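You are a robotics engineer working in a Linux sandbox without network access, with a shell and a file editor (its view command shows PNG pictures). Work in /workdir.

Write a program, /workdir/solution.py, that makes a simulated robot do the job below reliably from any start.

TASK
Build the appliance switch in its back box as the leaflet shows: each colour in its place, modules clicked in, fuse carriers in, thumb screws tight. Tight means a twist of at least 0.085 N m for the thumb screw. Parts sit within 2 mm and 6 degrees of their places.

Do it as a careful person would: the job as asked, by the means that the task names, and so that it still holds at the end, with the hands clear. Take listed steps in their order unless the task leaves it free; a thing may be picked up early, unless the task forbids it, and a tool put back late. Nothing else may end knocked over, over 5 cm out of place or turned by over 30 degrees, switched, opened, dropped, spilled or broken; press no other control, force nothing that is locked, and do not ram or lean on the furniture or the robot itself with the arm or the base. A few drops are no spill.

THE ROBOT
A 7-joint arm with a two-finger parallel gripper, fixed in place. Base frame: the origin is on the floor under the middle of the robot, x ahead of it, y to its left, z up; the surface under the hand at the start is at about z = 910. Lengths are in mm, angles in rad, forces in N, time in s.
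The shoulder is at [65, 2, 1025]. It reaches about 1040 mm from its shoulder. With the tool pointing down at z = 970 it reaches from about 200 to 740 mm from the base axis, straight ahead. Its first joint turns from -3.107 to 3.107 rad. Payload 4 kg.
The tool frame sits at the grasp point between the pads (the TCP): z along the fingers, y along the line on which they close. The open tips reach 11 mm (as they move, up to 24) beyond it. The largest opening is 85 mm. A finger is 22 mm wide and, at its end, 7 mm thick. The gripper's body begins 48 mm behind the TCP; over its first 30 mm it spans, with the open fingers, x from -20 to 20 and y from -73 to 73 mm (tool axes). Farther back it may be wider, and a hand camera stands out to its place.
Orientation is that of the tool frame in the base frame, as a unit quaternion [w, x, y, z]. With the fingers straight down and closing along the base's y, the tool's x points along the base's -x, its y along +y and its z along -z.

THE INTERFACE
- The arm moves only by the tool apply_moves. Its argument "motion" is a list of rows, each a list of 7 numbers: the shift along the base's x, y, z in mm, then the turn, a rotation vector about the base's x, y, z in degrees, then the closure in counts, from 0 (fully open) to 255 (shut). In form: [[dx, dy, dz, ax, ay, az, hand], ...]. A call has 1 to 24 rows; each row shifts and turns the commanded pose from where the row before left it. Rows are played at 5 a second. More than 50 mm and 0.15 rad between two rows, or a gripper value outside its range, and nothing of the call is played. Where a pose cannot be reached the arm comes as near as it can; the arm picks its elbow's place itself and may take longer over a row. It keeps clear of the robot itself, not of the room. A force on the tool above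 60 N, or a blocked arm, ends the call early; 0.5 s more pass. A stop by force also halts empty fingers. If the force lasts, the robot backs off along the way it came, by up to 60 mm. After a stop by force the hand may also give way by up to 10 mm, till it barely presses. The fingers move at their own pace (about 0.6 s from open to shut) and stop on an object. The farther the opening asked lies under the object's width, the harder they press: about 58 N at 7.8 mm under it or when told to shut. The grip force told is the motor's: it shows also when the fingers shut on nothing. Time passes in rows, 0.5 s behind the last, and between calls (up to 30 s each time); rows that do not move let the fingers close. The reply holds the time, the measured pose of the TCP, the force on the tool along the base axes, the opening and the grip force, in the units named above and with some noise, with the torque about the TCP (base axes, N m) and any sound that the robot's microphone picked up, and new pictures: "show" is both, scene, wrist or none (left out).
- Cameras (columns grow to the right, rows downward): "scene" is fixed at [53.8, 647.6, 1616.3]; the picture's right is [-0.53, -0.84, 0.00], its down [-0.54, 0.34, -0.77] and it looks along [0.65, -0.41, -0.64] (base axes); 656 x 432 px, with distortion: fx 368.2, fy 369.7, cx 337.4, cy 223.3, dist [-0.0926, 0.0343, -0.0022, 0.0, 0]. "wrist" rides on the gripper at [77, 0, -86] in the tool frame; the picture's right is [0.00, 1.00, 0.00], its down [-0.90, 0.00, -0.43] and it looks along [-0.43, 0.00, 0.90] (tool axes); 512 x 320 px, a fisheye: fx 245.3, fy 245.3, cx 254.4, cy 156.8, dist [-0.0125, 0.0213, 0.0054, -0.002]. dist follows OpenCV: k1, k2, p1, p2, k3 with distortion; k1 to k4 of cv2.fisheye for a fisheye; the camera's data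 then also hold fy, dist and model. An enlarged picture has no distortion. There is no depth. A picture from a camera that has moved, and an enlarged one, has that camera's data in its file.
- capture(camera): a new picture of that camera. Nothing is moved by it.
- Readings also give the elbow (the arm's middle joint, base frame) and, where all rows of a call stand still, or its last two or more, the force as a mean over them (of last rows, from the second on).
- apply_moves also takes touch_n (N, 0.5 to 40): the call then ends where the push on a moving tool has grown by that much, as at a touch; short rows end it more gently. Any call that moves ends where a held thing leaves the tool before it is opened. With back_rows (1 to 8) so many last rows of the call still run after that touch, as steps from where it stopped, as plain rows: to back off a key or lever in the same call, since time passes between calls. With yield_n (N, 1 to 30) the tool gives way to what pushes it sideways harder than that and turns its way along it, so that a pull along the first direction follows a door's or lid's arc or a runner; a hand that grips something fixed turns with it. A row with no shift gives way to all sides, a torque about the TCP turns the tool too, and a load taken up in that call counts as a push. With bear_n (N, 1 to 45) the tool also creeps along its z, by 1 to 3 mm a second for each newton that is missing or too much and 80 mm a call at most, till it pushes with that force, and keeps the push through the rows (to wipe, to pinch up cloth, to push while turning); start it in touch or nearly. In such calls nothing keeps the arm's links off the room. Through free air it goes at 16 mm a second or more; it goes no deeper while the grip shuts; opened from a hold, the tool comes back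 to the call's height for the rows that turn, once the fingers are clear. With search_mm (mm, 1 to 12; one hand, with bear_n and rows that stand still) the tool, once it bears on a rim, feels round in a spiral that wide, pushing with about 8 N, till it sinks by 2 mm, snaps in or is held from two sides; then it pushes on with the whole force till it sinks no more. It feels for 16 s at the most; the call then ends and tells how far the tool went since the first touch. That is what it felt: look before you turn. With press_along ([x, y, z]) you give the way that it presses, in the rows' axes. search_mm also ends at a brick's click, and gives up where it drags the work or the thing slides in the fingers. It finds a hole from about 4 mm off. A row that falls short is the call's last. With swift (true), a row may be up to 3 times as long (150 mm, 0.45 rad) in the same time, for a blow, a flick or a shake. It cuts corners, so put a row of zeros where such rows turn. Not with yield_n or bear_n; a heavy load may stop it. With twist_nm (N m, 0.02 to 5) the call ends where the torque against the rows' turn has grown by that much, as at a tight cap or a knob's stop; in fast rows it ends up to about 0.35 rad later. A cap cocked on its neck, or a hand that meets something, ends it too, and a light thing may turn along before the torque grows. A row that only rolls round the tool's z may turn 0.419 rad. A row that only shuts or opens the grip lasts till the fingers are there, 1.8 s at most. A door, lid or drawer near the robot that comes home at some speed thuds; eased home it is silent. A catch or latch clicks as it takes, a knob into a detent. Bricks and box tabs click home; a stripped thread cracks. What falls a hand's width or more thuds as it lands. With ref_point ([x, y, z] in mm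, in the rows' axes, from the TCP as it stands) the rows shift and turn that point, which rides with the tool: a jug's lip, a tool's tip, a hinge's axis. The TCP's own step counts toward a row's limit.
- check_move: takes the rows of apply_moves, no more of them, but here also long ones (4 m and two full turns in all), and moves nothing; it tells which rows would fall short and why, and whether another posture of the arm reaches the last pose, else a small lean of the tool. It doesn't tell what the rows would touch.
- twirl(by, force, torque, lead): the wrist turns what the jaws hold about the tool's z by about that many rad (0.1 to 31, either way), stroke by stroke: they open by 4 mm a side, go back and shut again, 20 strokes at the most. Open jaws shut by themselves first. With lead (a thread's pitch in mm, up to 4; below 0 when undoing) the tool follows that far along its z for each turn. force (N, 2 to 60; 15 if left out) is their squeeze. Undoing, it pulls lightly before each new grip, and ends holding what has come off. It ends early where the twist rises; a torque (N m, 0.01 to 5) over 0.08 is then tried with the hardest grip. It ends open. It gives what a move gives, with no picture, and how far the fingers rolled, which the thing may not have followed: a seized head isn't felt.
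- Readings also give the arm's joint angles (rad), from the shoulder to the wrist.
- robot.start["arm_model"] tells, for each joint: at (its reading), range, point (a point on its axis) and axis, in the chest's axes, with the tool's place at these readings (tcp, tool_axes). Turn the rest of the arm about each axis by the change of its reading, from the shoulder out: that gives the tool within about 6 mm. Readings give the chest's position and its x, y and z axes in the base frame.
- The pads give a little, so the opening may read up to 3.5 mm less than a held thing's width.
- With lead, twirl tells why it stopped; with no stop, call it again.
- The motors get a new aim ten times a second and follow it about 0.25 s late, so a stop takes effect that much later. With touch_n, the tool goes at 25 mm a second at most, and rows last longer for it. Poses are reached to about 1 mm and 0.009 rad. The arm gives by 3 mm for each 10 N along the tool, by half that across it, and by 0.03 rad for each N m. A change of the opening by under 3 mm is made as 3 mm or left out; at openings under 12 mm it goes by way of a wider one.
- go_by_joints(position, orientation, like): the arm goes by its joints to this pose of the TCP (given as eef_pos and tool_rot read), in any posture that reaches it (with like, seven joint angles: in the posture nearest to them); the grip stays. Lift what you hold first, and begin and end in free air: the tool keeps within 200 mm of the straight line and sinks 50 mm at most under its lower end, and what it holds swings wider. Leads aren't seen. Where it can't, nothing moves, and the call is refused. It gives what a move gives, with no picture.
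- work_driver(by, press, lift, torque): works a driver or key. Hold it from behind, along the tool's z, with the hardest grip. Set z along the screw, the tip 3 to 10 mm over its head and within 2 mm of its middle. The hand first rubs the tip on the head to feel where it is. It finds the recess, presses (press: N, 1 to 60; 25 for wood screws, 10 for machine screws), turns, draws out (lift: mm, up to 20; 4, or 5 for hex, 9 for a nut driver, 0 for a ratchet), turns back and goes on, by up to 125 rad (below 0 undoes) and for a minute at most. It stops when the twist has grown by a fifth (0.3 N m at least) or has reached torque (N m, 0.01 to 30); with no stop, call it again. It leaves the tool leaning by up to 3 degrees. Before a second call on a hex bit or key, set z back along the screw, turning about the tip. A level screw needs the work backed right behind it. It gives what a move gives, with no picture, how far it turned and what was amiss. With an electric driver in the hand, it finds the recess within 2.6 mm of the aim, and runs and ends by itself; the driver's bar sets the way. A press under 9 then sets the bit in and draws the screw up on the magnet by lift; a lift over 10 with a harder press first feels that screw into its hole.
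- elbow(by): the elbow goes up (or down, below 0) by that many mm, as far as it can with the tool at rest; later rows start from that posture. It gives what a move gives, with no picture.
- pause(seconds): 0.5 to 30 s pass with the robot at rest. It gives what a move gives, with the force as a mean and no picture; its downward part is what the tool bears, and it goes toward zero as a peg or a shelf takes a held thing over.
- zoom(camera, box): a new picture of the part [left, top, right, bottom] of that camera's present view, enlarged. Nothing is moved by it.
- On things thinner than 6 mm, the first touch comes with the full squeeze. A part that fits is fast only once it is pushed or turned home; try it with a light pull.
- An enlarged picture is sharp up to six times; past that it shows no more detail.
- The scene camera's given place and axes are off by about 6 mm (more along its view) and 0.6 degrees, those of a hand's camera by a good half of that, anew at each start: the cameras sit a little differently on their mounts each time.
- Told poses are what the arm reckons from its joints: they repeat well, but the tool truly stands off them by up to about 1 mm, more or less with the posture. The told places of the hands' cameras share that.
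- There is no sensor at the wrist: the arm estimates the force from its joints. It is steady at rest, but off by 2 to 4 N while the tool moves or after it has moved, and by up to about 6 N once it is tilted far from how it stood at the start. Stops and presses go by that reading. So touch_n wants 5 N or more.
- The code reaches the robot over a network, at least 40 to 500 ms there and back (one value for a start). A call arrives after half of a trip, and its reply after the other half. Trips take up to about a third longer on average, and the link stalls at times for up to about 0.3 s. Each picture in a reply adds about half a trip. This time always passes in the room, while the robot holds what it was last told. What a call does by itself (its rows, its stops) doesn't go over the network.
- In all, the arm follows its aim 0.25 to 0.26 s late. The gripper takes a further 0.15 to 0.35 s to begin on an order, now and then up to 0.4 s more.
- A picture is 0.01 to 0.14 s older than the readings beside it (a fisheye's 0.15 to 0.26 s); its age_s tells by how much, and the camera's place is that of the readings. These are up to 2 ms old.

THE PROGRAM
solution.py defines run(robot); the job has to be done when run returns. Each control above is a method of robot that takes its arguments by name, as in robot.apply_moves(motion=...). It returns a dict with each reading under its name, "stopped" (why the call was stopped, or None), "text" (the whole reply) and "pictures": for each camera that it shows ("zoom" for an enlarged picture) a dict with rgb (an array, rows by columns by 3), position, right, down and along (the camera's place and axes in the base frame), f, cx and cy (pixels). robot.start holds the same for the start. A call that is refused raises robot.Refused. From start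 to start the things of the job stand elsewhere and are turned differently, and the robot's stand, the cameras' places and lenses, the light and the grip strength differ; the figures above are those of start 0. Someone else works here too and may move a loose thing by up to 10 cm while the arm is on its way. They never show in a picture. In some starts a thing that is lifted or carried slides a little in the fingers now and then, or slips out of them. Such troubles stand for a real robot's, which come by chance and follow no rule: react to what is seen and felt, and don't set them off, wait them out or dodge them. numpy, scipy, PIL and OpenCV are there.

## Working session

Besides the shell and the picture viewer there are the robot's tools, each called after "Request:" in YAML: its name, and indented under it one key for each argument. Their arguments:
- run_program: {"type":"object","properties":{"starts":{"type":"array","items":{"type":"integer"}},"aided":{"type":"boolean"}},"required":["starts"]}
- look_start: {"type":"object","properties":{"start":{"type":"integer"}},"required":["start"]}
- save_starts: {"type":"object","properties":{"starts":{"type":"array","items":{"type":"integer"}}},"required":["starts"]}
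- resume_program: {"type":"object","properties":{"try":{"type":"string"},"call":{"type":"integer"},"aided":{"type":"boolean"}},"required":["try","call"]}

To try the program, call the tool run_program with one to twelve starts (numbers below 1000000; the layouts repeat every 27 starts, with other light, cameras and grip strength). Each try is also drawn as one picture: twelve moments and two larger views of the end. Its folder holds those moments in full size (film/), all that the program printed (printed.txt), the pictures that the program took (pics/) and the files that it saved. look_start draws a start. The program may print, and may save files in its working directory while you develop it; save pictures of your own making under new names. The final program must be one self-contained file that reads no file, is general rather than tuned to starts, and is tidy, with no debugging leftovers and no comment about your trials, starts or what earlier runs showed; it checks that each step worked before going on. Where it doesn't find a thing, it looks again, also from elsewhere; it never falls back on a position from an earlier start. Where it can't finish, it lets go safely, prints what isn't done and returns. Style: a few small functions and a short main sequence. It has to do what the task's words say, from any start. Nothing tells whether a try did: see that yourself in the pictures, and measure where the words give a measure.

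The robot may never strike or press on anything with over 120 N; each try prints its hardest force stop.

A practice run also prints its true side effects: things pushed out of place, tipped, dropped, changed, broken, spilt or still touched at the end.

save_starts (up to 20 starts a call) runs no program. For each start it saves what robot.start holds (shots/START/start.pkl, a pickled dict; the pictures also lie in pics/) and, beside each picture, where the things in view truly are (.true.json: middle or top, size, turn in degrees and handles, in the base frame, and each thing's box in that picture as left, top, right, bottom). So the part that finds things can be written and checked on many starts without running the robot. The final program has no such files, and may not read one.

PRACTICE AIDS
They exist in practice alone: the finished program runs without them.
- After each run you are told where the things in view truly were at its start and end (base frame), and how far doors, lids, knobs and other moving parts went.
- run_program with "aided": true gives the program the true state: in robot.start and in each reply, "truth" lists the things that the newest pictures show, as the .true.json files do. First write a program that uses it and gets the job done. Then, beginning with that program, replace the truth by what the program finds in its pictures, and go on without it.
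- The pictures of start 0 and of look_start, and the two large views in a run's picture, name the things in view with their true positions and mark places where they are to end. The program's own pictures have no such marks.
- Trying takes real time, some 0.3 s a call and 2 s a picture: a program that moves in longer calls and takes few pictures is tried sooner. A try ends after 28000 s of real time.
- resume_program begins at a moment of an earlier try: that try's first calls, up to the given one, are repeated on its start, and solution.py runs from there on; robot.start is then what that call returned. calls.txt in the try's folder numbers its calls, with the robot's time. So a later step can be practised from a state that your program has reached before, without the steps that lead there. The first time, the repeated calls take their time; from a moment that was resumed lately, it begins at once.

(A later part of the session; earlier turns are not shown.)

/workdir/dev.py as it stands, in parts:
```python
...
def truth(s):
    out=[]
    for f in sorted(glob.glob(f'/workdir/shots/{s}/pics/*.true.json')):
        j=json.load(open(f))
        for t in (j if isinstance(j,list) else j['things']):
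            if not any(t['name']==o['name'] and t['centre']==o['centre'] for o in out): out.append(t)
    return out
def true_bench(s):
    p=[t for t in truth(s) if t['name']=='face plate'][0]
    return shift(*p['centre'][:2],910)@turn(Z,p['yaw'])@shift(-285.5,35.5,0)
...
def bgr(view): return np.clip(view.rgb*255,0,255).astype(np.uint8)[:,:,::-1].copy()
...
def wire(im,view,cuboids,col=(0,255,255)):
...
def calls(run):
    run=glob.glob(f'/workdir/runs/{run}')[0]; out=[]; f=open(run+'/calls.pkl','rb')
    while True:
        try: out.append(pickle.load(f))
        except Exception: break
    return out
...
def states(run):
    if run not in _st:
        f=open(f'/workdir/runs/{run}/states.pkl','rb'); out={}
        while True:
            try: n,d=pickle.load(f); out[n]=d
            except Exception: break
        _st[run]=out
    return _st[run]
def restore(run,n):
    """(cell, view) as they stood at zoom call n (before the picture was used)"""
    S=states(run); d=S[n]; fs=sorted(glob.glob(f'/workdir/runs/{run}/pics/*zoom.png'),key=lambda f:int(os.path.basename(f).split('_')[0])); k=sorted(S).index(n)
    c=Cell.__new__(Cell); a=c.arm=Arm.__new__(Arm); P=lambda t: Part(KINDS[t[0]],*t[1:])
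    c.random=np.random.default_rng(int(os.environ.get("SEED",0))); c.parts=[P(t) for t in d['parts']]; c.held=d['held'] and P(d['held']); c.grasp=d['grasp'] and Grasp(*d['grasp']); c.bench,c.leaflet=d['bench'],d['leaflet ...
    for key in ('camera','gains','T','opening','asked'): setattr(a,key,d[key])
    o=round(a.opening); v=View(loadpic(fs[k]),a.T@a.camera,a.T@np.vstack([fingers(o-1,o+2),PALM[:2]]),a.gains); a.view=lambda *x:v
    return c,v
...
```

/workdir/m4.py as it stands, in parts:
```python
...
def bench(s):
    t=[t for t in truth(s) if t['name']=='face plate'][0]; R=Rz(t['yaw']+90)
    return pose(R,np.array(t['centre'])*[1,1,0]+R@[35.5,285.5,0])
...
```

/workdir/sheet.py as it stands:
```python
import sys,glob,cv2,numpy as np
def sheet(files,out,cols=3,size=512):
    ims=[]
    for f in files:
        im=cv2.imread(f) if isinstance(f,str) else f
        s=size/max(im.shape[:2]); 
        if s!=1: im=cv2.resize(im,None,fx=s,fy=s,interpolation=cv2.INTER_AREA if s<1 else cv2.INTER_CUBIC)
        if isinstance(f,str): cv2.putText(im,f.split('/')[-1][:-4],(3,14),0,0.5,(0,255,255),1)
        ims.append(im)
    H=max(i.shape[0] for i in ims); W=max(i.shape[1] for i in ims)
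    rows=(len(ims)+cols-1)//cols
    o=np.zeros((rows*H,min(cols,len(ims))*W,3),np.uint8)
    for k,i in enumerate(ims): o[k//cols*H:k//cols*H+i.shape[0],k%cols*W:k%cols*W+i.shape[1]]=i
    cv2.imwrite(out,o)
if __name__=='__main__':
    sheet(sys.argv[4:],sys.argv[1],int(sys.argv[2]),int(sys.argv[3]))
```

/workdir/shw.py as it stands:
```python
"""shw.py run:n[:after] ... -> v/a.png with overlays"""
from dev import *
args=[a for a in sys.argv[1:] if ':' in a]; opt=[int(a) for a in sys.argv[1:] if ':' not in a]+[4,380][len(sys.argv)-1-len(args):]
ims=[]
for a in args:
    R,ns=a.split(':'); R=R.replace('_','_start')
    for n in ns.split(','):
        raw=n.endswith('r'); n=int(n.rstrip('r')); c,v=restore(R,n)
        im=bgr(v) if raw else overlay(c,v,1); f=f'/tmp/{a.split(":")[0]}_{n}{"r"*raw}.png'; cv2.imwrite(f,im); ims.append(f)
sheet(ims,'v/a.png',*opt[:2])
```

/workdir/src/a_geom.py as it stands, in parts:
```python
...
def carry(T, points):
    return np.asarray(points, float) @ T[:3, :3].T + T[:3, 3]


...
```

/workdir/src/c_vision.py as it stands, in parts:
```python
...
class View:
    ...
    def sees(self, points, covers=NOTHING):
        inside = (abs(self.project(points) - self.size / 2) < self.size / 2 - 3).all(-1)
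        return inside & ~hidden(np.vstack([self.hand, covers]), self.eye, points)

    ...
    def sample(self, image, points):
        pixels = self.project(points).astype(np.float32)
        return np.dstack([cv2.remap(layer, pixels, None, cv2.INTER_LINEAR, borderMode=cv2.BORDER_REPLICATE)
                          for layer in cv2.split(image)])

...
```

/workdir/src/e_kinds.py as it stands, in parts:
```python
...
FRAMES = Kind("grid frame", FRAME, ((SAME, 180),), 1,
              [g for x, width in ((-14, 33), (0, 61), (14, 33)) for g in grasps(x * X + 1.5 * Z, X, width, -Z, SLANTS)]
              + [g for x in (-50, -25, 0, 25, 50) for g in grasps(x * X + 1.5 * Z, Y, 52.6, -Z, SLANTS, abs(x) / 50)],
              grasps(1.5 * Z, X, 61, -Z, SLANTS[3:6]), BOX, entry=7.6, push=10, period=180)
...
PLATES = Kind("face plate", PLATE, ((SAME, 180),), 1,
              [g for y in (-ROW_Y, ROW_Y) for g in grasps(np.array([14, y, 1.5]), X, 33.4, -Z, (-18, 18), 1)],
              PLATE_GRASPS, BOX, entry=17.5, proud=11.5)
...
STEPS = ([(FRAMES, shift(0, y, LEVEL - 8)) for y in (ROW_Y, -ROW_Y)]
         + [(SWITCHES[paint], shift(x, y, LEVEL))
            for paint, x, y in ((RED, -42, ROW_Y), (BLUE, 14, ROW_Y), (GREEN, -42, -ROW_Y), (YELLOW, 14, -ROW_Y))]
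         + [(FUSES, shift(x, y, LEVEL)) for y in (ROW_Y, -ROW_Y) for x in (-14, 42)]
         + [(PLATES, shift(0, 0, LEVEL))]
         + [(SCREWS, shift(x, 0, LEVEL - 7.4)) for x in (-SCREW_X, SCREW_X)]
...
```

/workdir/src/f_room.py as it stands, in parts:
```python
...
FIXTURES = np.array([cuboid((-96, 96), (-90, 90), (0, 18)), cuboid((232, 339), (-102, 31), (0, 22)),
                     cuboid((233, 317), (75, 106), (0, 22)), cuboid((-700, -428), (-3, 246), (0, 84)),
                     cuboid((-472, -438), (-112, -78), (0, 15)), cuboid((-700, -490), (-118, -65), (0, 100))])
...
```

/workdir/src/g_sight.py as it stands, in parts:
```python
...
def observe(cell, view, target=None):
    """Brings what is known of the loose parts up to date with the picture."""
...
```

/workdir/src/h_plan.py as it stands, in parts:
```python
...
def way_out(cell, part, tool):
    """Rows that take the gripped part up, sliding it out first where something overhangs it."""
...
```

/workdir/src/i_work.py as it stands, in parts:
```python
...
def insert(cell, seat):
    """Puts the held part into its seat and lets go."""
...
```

View /workdir/runs/025_start21/film.png

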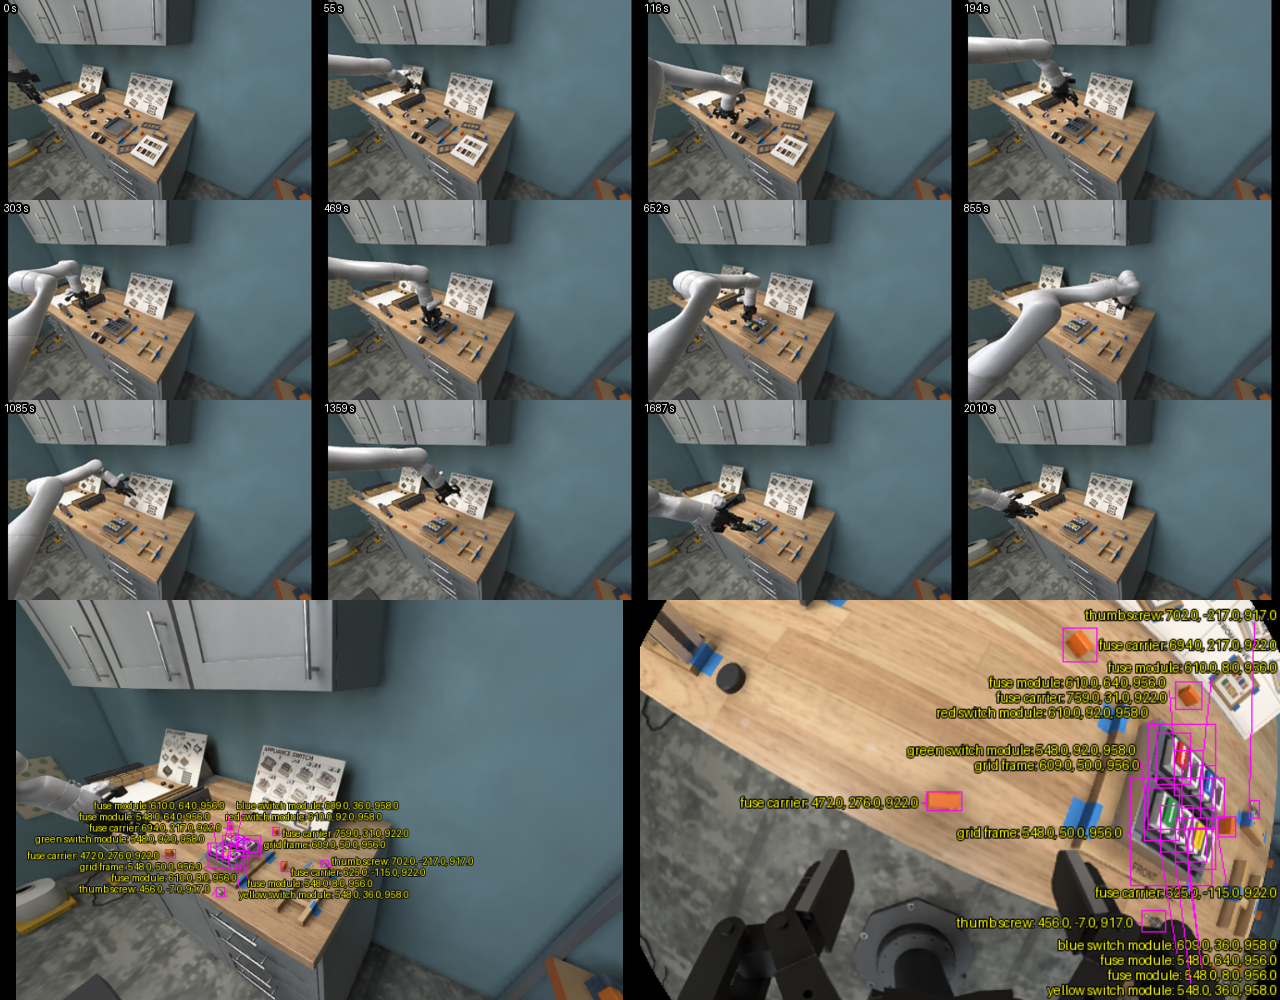

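View /workdir/v/a.png

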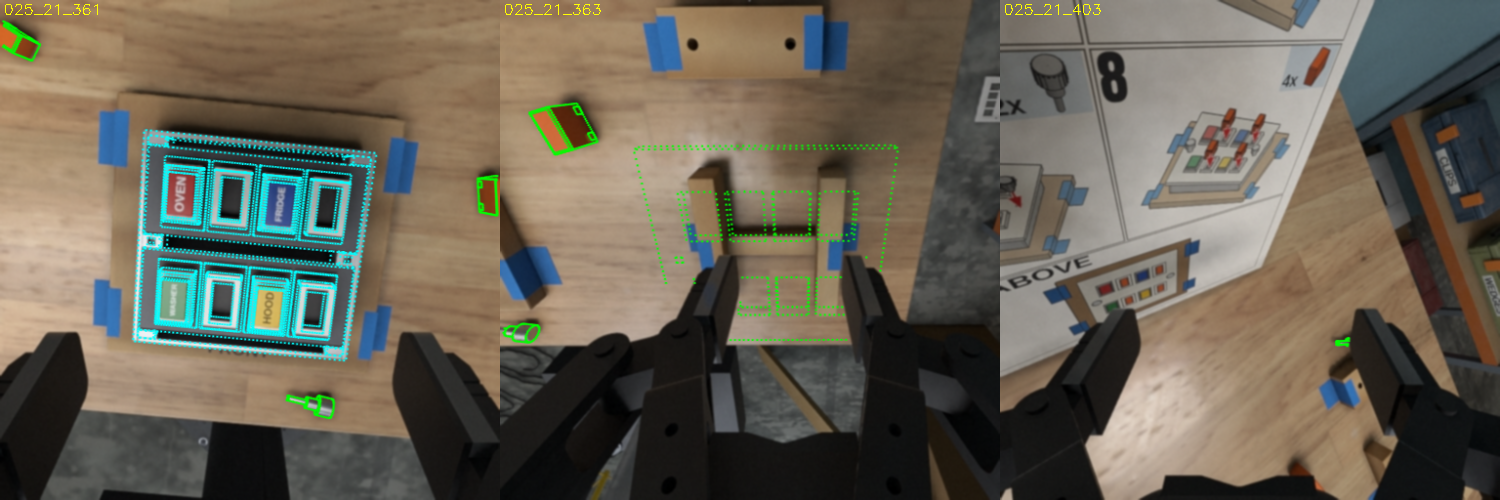

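```bash
cd /workdir && awk -F'[][ ]' '$2>=44 && $2<=66' runs/025_start21/log.txt | cut -c1-190; python3 - <<'E'
import sys; sys.path.insert(0,'/workdir')
from dev import *
print([k for k in sorted(states('025_start21')) if k<70])
E
```

```text
[44 106s]    . ('apply_moves', {}, 8) [679.7, -110.7, 992.5] F [-0.9, 0.2, -0.2] op 85.2 q3 0.01 
[45 106s]   seen fuse carrier [164.8  48.2  12. ] up [ 0. -0.  1.] m 0.69 s 0.67 ([0.08, -0.02], 0.12)
[45 106s]   seen grid frame [170.3 141.8   3.9] up [-0.  0.  1.] m 0.61 s 0.86 
[45 106s]   seen thumb screw [266.  125.2   6.9] up [-0.  1. -0.] m 0.62 s 0.56 
[46 111s]    . ('apply_moves', {}, 7) [484.7, -113.1, 999.5] F [-0.3, -0.7, 0.0] op 85.2 q3 0.04 
[47 111s]   seen grid frame [170.9 -75.4   3.6] up [ 0. -0.  1.] m 0.58 s 0.82 
[48 116s]    . ('apply_moves', {}, 14) [481.7, 233.0, 997.0] F [-0.8, -1.7, -0.4] op 85.2 q3 -0.41 
[49 116s]   seen fuse carrier [-225.3 -106.3   12. ] up [-0.  0.  1.] m 0.70 s 0.74 ([0.16, -0.0], 0.3)
[50 122s]    . ('apply_moves', {}, 15) [601.2, -151.9, 997.2] F [0.3, -0.4, -0.7] op 85.2 q3 -0.12 
[51 122s]   seen fuse carrier [165.2  47.7  12. ] up [ 0. -0.  1.] m 0.67 s 0.81 ([0.22, 0.02], 0.5)
[52 127s]    . ('apply_moves', {}, 15) [433.0, 306.4, 994.8] F [0.1, -0.8, 1.1] op 85.2 q3 -0.08 
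[53 127s]   seen fuse carrier [-225.5 -106.7   11.9] up [-0.  0.  1.] m 0.69 s 0.76 ([0.11, 0.05], 0.14)
[54 130s]    . ('apply_moves', {}, 8) [437.6, 255.9, 998.9] F [-0.2, -0.3, -0.2] op 85.2 q3 -0.22 
[55 130s]   seen fuse carrier [-225.4 -106.5   11.8] up [-0.  0.  1.] m 0.77 s 0.77 ([0.07, -0.01], 0.06)
[56 134s]    . ('apply_moves', {}, 8) [574.0, 52.4, 1123.6] F [-0.8, -0.5, -1.1] op 85.2 q3 0.01 
[57 134s] plan grid frame [(0, 1, 2.7), (2, 1, 1.4)] 8
[58 139s]    . ('apply_moves', {}, 20) [518.5, -105.4, 988.4] F [-0.5, -1.2, -0.7] op 74.0 q3 0.61 
[59 139s]   seen grid frame [170.9 -75.3   3.3] up [ 0. -0.  1.] m 0.25 s 0.90 
[60 142s]    . ('apply_moves', {}, 2) [513.1, -110.4, 969.7] F [-0.3, -0.9, -0.9] op 67.2 q3 0.61 
[61 145s]    . ('apply_moves', {'touch_n': 7}, 2) [504.2, -118.3, 931.6] F [1.1, -0.2, -1.1] op 67.2 q3 0.61 
[61 145s] take grid frame 61 left 0.93 [-0.65  0.36  0.56 -0.    0.12  0.09]
[62 146s]    . ('apply_moves', {}, 1) [504.3, -118.2, 932.1] F [1.2, -0.1, -0.5] op 60.8 q3 0.61 
[63 148s]    . ('apply_moves', {}, 6) [504.3, -119.4, 978.1] F [0.9, -0.6, -2.5] op 60.8 q3 0.62 
[64 154s]    . ('apply_moves', {}, 23) [607.0, 49.7, 1002.5] F [-0.9, -0.4, -0.4] op 60.8 q3 -0.03 heard: thud
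[65 154s] in hand [ 0.19 -0.11  0.08] [-0.11 -0.38 -0.09] 0.84
[65 154s] host [-0.11 -0.31  0.27 -0.03 -0.02  0.09] 0.62
[66 155s]    . ('apply_moves', {}, 1) [606.0, 50.0, 994.5] F [-0.5, -0.6, -0.1] op 60.8 q3 -0.03 
[5, 7, 9, 11, 13, 15, 17, 19, 21, 23, 25, 27, 29, 31, 33, 35, 37, 39, 41, 43, 45, 47, 49, 51, 53, 55, 57, 59, 65]
```

```bash
cd /workdir && python3 shw.py 025_21:33,47,59 3 520; cat > /tmp/t5.py <<'E'
from dev import *
import dev
c,v=restore('025_start21',59); part=min((p for p in c.loose if p.kind is FRAMES),key=lambda p:norm(carry(inv(c.bench),p.middle)-(171,-75,4)))
observe(c,v,part)
plate=[p for p in c.loose if p.kind is PLATES][0]
print(carry(inv(c.bench)@part.T,[(x,y,8) for x in(-65,65) for y in (-26,26)]), carry(inv(c.bench)@plate.T,[(-73,-73,0),(73,73,0)]))
tool=part.T@FRAMES.finals[1].T
print([ (inv(c.bench)@r)[:3,3].round()-(inv(c.bench)@tool)[:3,3].round() for r in way_out(c,part,tool)])
C={n:(kw,r) for n,_,kw,r in calls('025_start21')}
print(np.array(C[63][0]['motion']).round(1)); print(np.array(C[64][0]['motion']).round(1)[:10])
E
./rx /tmp/t5.py
```

```text
[[ 138.74 -137.5     7.16]
 [ 104.7   -98.2     7.04]
 [ 237.01  -52.39    7.63]
 [ 202.96  -13.08    7.51]] [[ 212.46 -106.67   21.75]
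 [ 358.52   39.27   22.53]]
[array([0., 0., 8.]), array([ 0.,  0., 15.]), array([ 0.,  0., 23.]), array([ 0.,  0., 30.]), array([ 0.,  0., 38.]), array([ 0.,  0., 45.])]
[[-0.1 -0.4  7.7  0.1 -0.   0.1 99. ]
 [ 0.   0.   7.5 -0.   0.  -0.  99. ]
 [ 0.   0.   7.5 -0.   0.  -0.  99. ]
 [ 0.   0.   7.5 -0.   0.  -0.  99. ]
 [ 0.   0.   7.5 -0.   0.  -0.  99. ]
 [ 0.   0.   7.5 -0.   0.  -0.  99. ]]
[[ 0.   0.  17.5 -0.   0.  -0.  99. ]
 [ 0.   0.   0.  -0.   0.   0.  99. ]
 [ 5.4  8.9  0.4  2.  -0.2  7.3 99. ]
 [ 5.4  8.9  0.4  1.8 -0.3  7.3 99. ]
 [ 5.4  8.9  0.4  1.6 -0.3  7.4 99. ]
 [ 5.4  8.9  0.4  1.4 -0.4  7.4 99. ]
 [ 5.4  8.9  0.4  1.2 -0.4  7.4 99. ]
 [ 5.4  8.9  0.4  1.  -0.5  7.4 99. ]
 [ 5.4  8.9  0.4  0.8 -0.5  7.4 99. ]
 [ 5.4  8.9  0.4  0.7 -0.6  7.4 99. ]]
```

View /workdir/v/a.png

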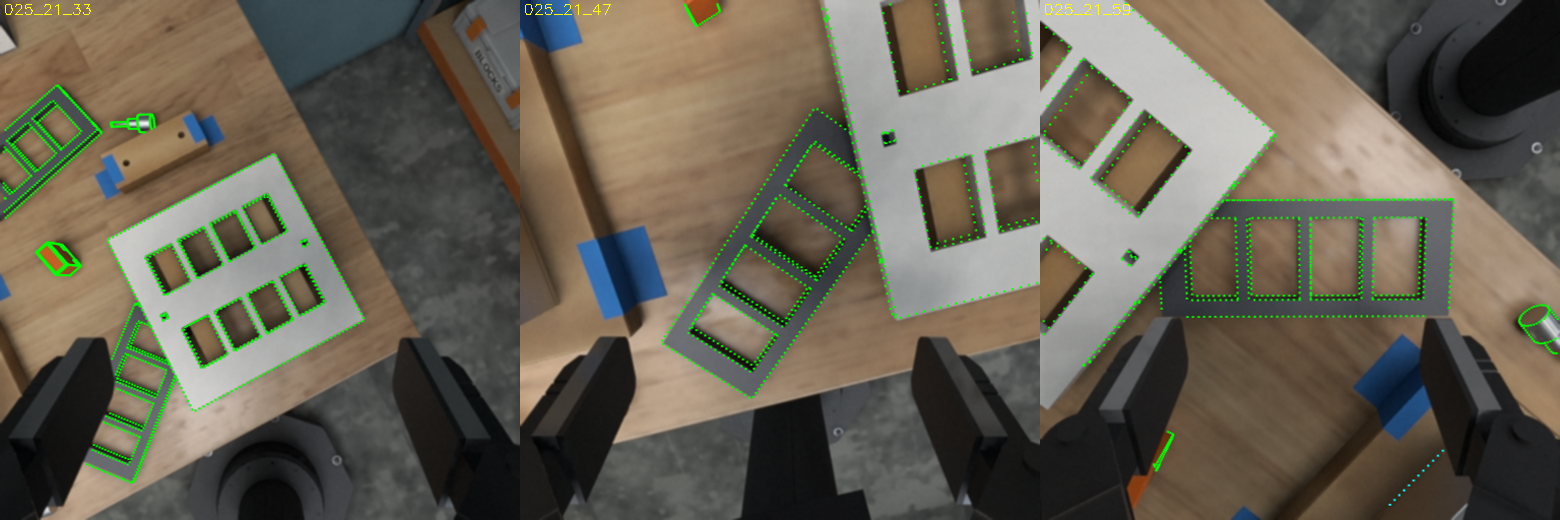

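Request:
save_starts:
  starts: [14,15,16,17,18,19,20,21,22,23,24,25]

```text
shots/14: start.pkl, pics/000_scene.true.json, pics/000_wrist.true.json
shots/15: start.pkl, pics/000_scene.true.json, pics/000_wrist.true.json
shots/16: start.pkl, pics/000_scene.true.json, pics/000_wrist.true.json
shots/17: start.pkl, pics/000_scene.true.json, pics/000_wrist.true.json
shots/18: start.pkl, pics/000_scene.true.json, pics/000_wrist.true.json
shots/19: start.pkl, pics/000_scene.true.json, pics/000_wrist.true.json
shots/20: start.pkl, pics/000_scene.true.json, pics/000_wrist.true.json
shots/21: start.pkl, pics/000_scene.true.json, pics/000_wrist.true.json
shots/22: start.pkl, pics/000_scene.true.json, pics/000_wrist.true.json
shots/23: start.pkl, pics/000_scene.true.json, pics/000_wrist.true.json
shots/24: start.pkl, pics/000_scene.true.json, pics/000_wrist.true.json
shots/25: start.pkl, pics/000_scene.true.json, pics/000_wrist.true.json
```

```bash
cd /workdir && python3 shw.py 025_16:23,25 025_22:22,24,26 025_21:23,25 025_18:25 4 480
```

```text
Traceback (most recent call last):
  File "/workdir/shw.py", line 8, in <module>
    raw=n.endswith('r'); n=int(n.rstrip('r')); c,v=restore(R,n)
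                                                   ~~~~~~~^^^^^
  File "/workdir/dev.py", line 99, in restore
    S=states(run); d=S[n]; fs=sorted(glob.glob(f'/workdir/runs/{run}/pics/*zoom.png'),key=lambda f:int(os.path.basename(f).split('_')[0])); k=sorted(S).index(n)
                     ~^^^
KeyError: 25
```

View /workdir/v/a.png

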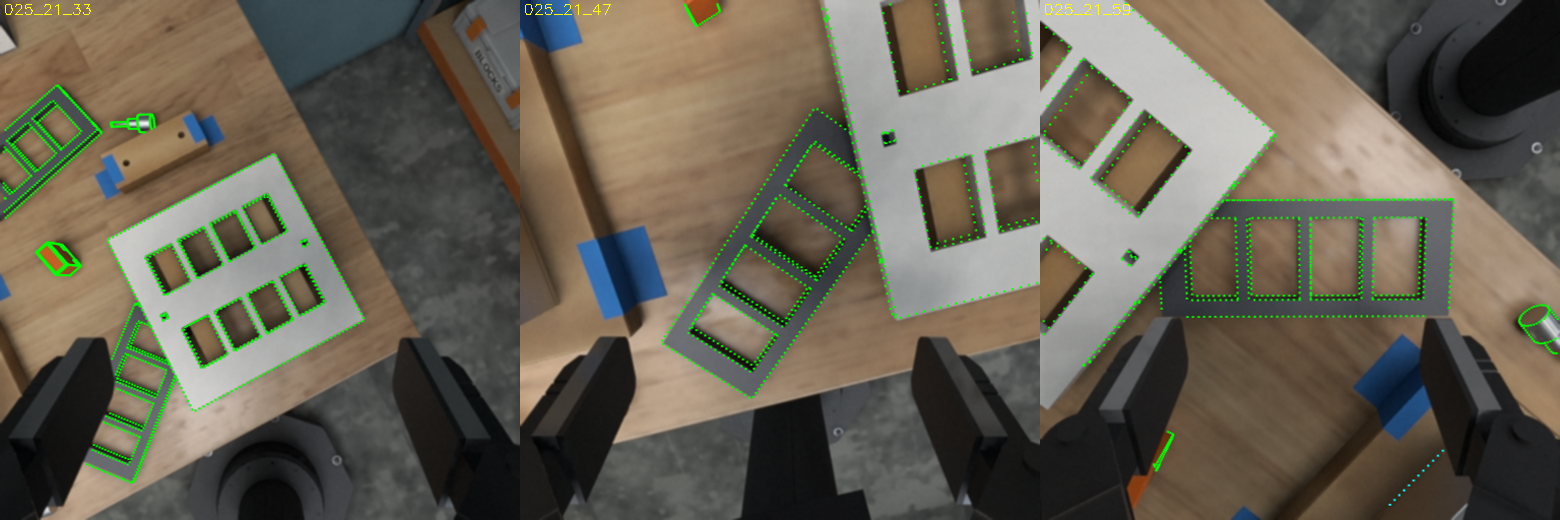

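```bash
cd /workdir && cat > /tmp/t6.py <<'E'
from dev import *
import dev
P=[]
for s in range(26):
    b=inv(true_bench(s))
    for t in truth(s):
        if any(k.name in t['name'] for k,_ in STEPS) and 'plate' not in t['name']: P.append((*carry(b,t['centre'])[:2].round(),s,t['name']))
for name,key in (('xmin',lambda p:p[0]),('xmax',lambda p:-p[0]),('ymin',lambda p:p[1]),('ymax',lambda p:-p[1])):
    print(name,[(int(p[0]),int(p[1]),p[2],p[3][:9]) for p in sorted(P,key=key)[:6]])
ims=[]
for s in (16,22,21,18,17,20):
    R=f'025_start{s}'; S=states(R); best_=None
    for n in sorted(S)[:22]:
        d=S[n]; E=inv(d['bench'])@d['T']@d['camera']; hit=E[:3,3]-E[:3,2]*E[2,3]/E[2,2]
        if norm(hit[:2]-(-350,-30))<25: best_=n;break
    c,v=restore(R,best_); im=wire(bgr(v),v,c.bench@FIXTURES[3:]); cv2.putText(im,f'{s}:{best_}',(3,16),0,.55,(0,255,255),1); ims.append(cv2.resize(im,(512,512)))
cv2.imwrite('v/a.png',np.vstack([np.hstack(ims[:3]),np.hstack(ims[3:])]))
E
./rx /tmp/t6.py
```

```text
xmin [(-446, -36, 16, 'fuse modu'), (-438, -42, 23, 'fuse carr'), (-428, -41, 12, 'green swi'), (-418, -52, 15, 'fuse carr'), (-395, 95, 10, 'fuse carr'), (-392, 216, 25, 'fuse carr')]
xmax [(358, 120, 1, 'thumb scr'), (358, 202, 13, 'thumb scr'), (356, 72, 12, 'thumb scr'), (354, 200, 19, 'thumb scr'), (288, 234, 7, 'grid fram'), (288, 202, 9, 'grid fram')]
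ymin [(-238, -140, 22, 'green swi'), (256, -132, 2, 'thumb scr'), (-90, -130, 18, 'red switc'), (-328, -128, 13, 'green swi'), (-14, -126, 24, 'fuse carr'), (-13, -124, 21, 'fuse modu')]
ymax [(249, 303, 10, 'grid fram'), (264, 274, 3, 'grid fram'), (237, 254, 17, 'grid fram'), (200, 252, 7, 'thumb scr'), (-330, 240, 4, 'fuse carr'), (-318, 240, 5, 'fuse modu')]
```

View /workdir/v/a.png

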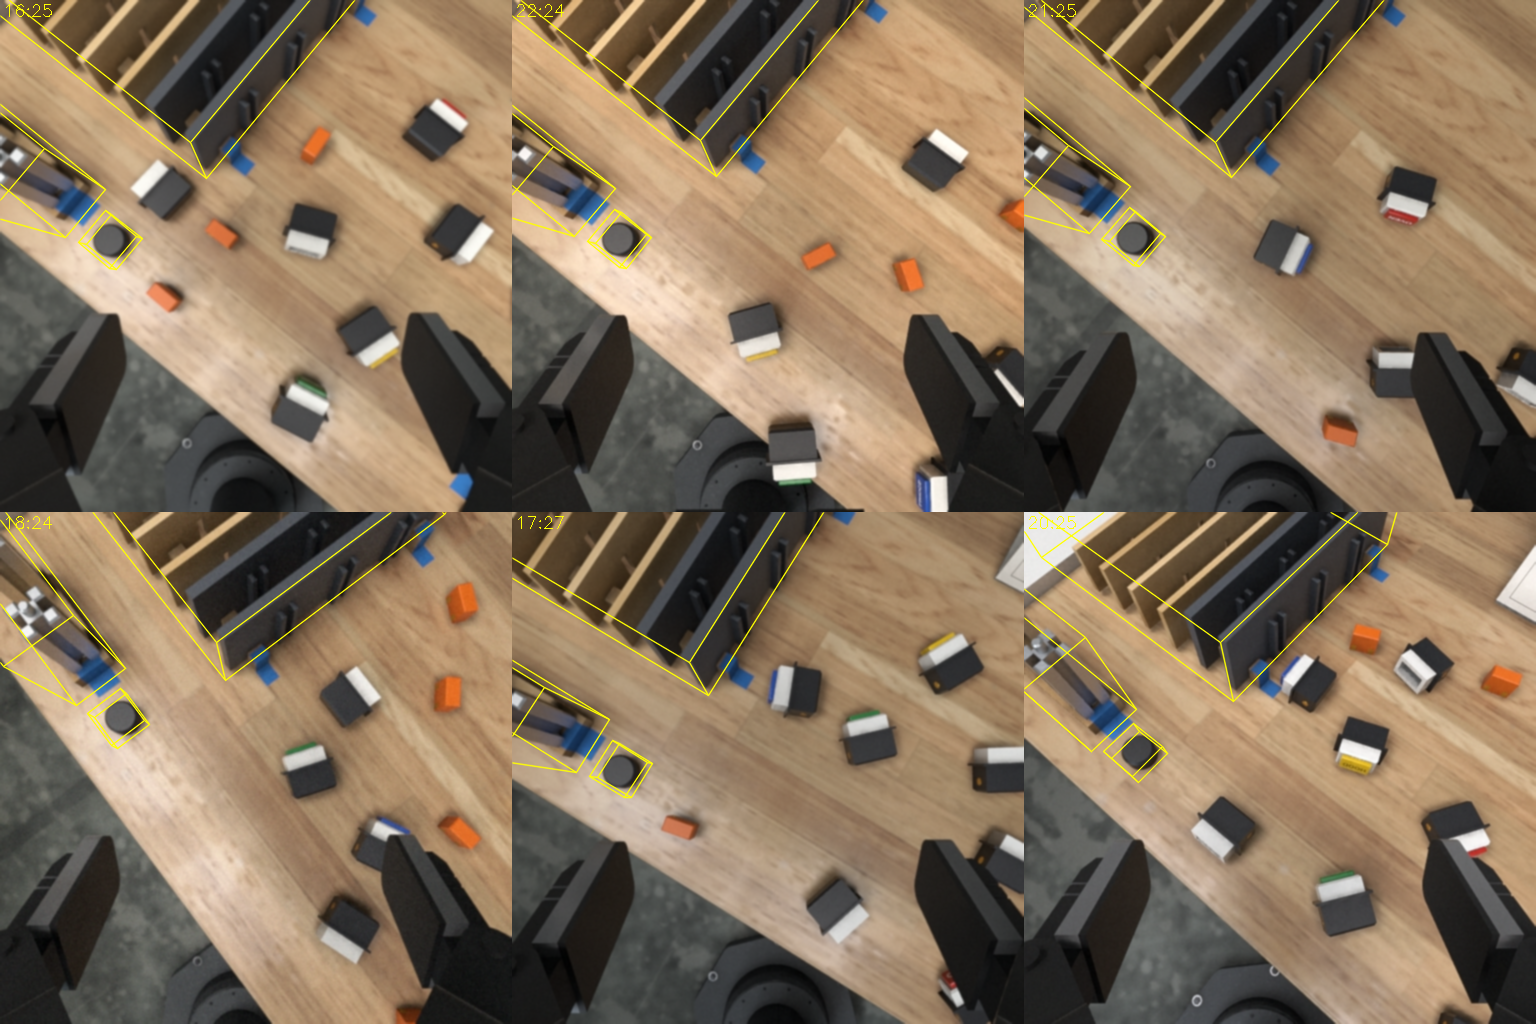

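```bash
cd /workdir && for s in 14 17; do echo == $s; grep "screw" runs/025_start$s/log.txt | grep -v " seen " | cut -c1-140 | head -14; done; cat > /tmp/t7.py <<'E'
from dev import *
import dev
for s in (16,22,21,18,17,20):
    R=f'025_start{s}'; S=states(R); out=[]
    for n in sorted(S)[7:19]:
        c,v=restore(R,n)
        for x in (-300,-150,150):
            ys=np.arange(-190,-115.); P=carry(c.bench,[(x,y,0) for y in ys])[None]
            if v.sees(P).all():
                rgb=v.sample(v.rgb,P)[0]; w=(rgb[:,0]-rgb[:,2])/(rgb[:,0]+.02); out.append(int(ys[np.argmax(w>0.17)]))
        xs=np.arange(360,450.); P=carry(c.bench,[(x,170,0) for x in xs])[None]
        if v.sees(P).all():
            rgb=v.sample(v.rgb,P)[0]; w=(rgb[:,0]-rgb[:,2])/(rgb[:,0]+.02); out.append(('x',int(xs[np.argmax(w<0.17)])))
    print(s,out)
E
./rx /tmp/t7.py
```

```text
== 14
[19 47s]   new thumb screw [ 43.9 156.7   7. ] up [-0.  1. -0.] m 0.52 s 0.60 
[31 76s]   new thumb screw [ 122.  -108.3    7. ] up [ 0.  1. -0.] m 0.57 s 0.60 
[376 814s]   gone thumb screw [ 122.3 -108.4    7. ] up [ 0.  1. -0.] m 0.23 s 0.51 
[391 842s] plan thumb screw [(0, 8, 1.2), (26, 8, 1.2), (26, 0, 1.7), (7, 0, 2.6)] 207
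[396 855s] take thumb screw 14 left 0.25 [ 0.04  0.21  0.13 -0.06 -0.15 -0.32]
[400 864s] put down thumb screw -0.17 [-144.83   68.72    7.07   80.89  -46.81  -46.81]
[402 867s] plan thumb screw [(0, 0, 1.7), (7, 0, 2.6)] 16
[406 874s] take thumb screw 14 left 0.45 [ 0.08  0.05 -0.44 -0.02 -0.06  0.07]
[416 895s] screw felt 4.5
[420 900s] screw gripped 14.1 [-0.21  0.18  0.36  0.1   0.13 -0.06]
[434 1113s] TROUBLE no thumb screw was found 
[437 1116s] rummage thumb screw 0.03 [-32.55  43.54  63.41]
[439 1117s] rummage thumb screw 0.01 [-38.08  47.43  50.89]
[461 1147s]   new thumb screw [ 122.3 -108.2    7.1] up [-0.  1. -0.] m 0.55 s 0.60 
== 17
[21 56s]   new thumb screw [-113.3  147.1    7.1] up [0. 1. 0.] m 0.45 s 0.54 
[33 91s]   new thumb screw [130.8 -68.1  11.3] up [-0.   1.  -0.3] m 0.36 s 0.51 
[51 129s]   gone thumb screw [130.8 -68.1  11.3] up [-0.   1.  -0.3] m 0.21 s 0.53 
[418 957s] plan thumb screw [(0, 7, 1.4), (48, 7, 1.3), (48, 2, 1.7), (6, 2, 2.3)] 89
[422 965s] take thumb screw 14 left 1.22 [-0.21 -0.6   1.04 -0.05 -0.1  -0.03]
[426 975s] put down thumb screw 0.03 [-143.12  -15.4     7.07   75.82  -57.93  -57.93]
[428 978s] plan thumb screw [(0, 2, 1.7), (6, 2, 2.3)] 32
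[433 992s] take thumb screw 14 left 0.66 [ 0.18 -0.63 -0.07  0.22 -0.16 -0.06]
[444 1015s] screw felt 4.3
[448 1022s] screw gripped 14.0 [-0.   -0.05 -0.31  0.04  0.11  0.03]
[462 1231s] TROUBLE no thumb screw was found 
[465 1234s] rummage thumb screw 0.03 [-20.17  38.46  50.56]
[467 1236s] rummage thumb screw 0.03 [-19.71  38.62  50.54]
[469 1238s]   new thumb screw [134.6 -47.9  17.5] up [ 0.  0. -1.] m 0.47 s 0.57 
16 [-150, -150, ('x', 398), ('x', 399), ('x', 400)]
22 [-150, -150, ('x', 398), ('x', 400)]
21 [-149, -149, -149, ('x', 398), ('x', 400)]
18 [-146, -148, -148, -152, ('x', 400), ('x', 401)]
17 [-150, -149, -148, ('x', 398), ('x', 399)]
20 [-146, -147, -148, ('x', 399), ('x', 401)]
```

```bash
cd /workdir && grep -H " gone " runs/02[2-5]_*/log.txt | sed 's/runs\///; s/\/log.txt//; s/up \[[^]]*\]//' | awk '{$3="";print}' | cut -c1-150 | sort -k4,4 -s | head -90; python3 shw.py 025_14:376 025_17:33,51 3 450
```

```text
022_start56:[1119 2503s]  fuse carrier [268.7 -15.1 28.1] m -0.48 s 0.40 ([-0.01, -0.02], 0.04) | fuse c err [ -48.6 -227. -36.5]
022_start59:[425 1018s]  fuse carrier [-133.5 -27.8 11.6] m -0.61 s 0.16 ([0.14, 0.01], 0.38) | fuse c err [30.3 -9.6 -0. ]
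022_start55:[43 96s]  grid frame [-50.5 16.3 4. ] m -0.10 s 0.32 | grid f err [ 47.7 207.2 -0.1]
024_start120:[74 154s]  grid frame [255.8 197. 3.4] m -0.17 s 0.21 | grid f err [ 72.3 -57.4 -0.3]
022_start61:[890 2350s]  fuse module [34.5 36.5 68.6] m -0.03 s 0.40 (0.0, 192) | fuse m err [ 4.3 7. 23.5]
023_start89:[184 393s]  fuse module [-316.8 43.1 12. ] m -0.68 s 0.11 (0.0, 127) | fuse m err [ 65.1 -45.8 0.4]
023_start91:[293 629s]  fuse module [-80. 163.1 12.1] m -0.56 s 0.25 (0.0, 192) | fuse m err [ 37.4 -49.3 -0.7]
025_start21:[363 794s]  face plate [285.5 -33.7 26.1] m -0.55 s 0.19
022_start54:[28 61s]  thumb screw [ 94.9 120.5 7.1] m -0.45 s 0.27 | thumb err [108.5 80.6 1.1]
022_start56:[29 61s]  thumb screw [ 27.9 164.6 7. ] m 0.22 s 0.51 | thumb err [295.5 226.4 -0.6]
022_start60:[40 87s]  thumb screw [120. 86.6 7.2] m -0.27 s 0.10 | thumb err [-56. 122.4 2. ]
022_start61:[449 1092s]  thumb screw [ 23.5 -118.3 7. ] m 0.40 s 0.42 | thumb err [-370.5 176.6 0.9]
022_start61:[669 1699s]  thumb screw [ 25.1 -118.8 6.8] m 0.22 s 0.46 | thumb err [-370.9 175. 0.7]
022_start61:[814 2125s]  thumb screw [24.7 31.6 75.6] m 0.12 s 0.34 | thumb err [-220.5 174.8 69.5]
022_start61:[845 2222s]  thumb screw [ 24.6 -118.7 7.1] m 0.22 s 0.50 | thumb err [-370.8 175.5 0.9]
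022_start62:[31 69s]  thumb screw [131.3 84.3 11.4] m 0.16 s 0.46 | thumb err [ 2.2 0.6 -0.5]
022_start62:[53 113s]  thumb screw [132.9 83. 7.1] m 0.25 s 0.47 | thumb err [ 1. -1. -4.8]
022_start62:[460 1032s]  thumb screw [175.2 100.4 7.1] m -0.41 s 0.03 | thumb err [-17.7 6.7 0.2]
022_start64:[31 70s]  thumb screw [ -8.9 118. 7. ] m 0.23 s 0.44 | thumb err [-110.1 155.4 0.8]
022_start64:[368 781s]  thumb screw [179.2 86.4 6.9] m -0.56 s 0.04 | thumb err [-84.5 -5.1 0.7]
022_start65:[31 75s]  thumb screw [ 88.7 117.7 7. ] m 0.21 s 0.51 | thumb err [-31.6 85.6 -1.2]
022_start65:[144 338s]  thumb screw [158.4 40.7 7.1] m 0.23 s 0.34 | thumb err [0.4 2. 2.8]
022_start65:[313 673s]  thumb screw [159.4 43.3 7.1] m 0.29 s 0.39 | thumb err [3. 1. 2.8]
022_start65:[315 676s]  thumb screw [ 87.7 118.3 6.9] m 0.23 s 0.49 | thumb err [78. 72.6 2.7]
022_start65:[364 833s]  thumb screw [ 87.6 117.8 7.1] m 0.24 s 0.54 | thumb err [77.6 72.7 2.9]
022_start65:[385 869s]  thumb screw [158.5 37.1 6.6] m 0.45 s 0.41 | thumb err [-3.2 1.9 2.3]
022_start65:[441 1007s]  thumb screw [ 87.8 118. 7. ] m 0.24 s 0.53 | thumb err [77.7 72.5 2.8]
022_start65:[455 1036s]  thumb screw [160.8 37. 6.8] m 0.07 s 0.45 | thumb err [-3.4 -0.4 2.6]
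022_start65:[461 1045s]  thumb screw [ 87.8 116.6 7. ] m 0.09 s 0.53 | thumb err [76.3 72.5 2.7]
022_start65:[515 1142s]  thumb screw [160. 40.7 6.3] m 0.25 s 0.37 | thumb err [0.3 0.4 2.1]
022_start65:[517 1146s]  thumb screw [ 87.4 118.1 7.1] m 0.24 s 0.52 | thumb err [77.8 72.9 2.8]
022_start65:[568 1301s]  thumb screw [ 86.8 117.6 7.1] m 0.10 s 0.49 | thumb err [77.3 73.5 2.9]
023_start87:[41 115s]  thumb screw [119.2 86.8 7.2] m -0.32 s 0.14 | thumb err [-57.1 124.1 0.2]
023_start90:[30 84s]  thumb screw [ 58. 127.1 7. ] m 0.14 s 0.53 | thumb err [-1.3 0.6 1.1]
024_start110:[30 74s]  thumb screw [ 29.2 162.6 7. ] m 0.20 s 0.51 | thumb err [294.2 227.4 1.2]
024_start110:[480 1021s]  thumb screw [-160. 40. 7.1] m -0.55 s 0.02 | thumb err [170.8 416.2 1.3]
024_start116:[30 70s]  thumb screw [130.2 83. 11.4] m 0.21 s 0.54 | thumb err [0.1 1.9 0.5]
024_start116:[52 111s]  thumb screw [131.6 83.6 7.2] m 0.17 s 0.47 | thumb err [ 0.7 0.5 -3.7]
024_start116:[89 224s]  thumb screw [111.8 85.1 7. ] m 0.39 s 0.40 | thumb err [1.3 4.3 3.2]
025_start14:[376 814s]  thumb screw [ 122.3 -108.4 7. ] m 0.23 s 0.51
025_start17:[51 129s]  thumb screw [130.8 -68.1 11.3] m 0.21 s 0.53
025_start21:[29 70s]  thumb screw [171.7 132.9 7.1] m 0.32 s 0.38
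025_start23:[28 68s]  thumb screw [110.2 168.1 7. ] m 0.09 s 0.49
025_start25:[37 104s]  thumb screw [205.9 167.5 7.1] m -0.39 s 0.39
022_start56:[180 367s]  green switch [-341.2 -17.6 12.5] m -0.55 s 0.06 (0.73, 192) | green err [-76.1 19.8 -1.2]
024_start115:[268 629s]  yellow switch [ -0.3 130. 12.1] m -0.53 s 0.05 (0.96, 192, 0.84, 0.56) | yellow err [-20.5 -71.1 0.1]
025_start20:[142 285s]  blue switch [-384.6 49. 12.4] m -0.54 s 0.17 (1.0, 24)
```

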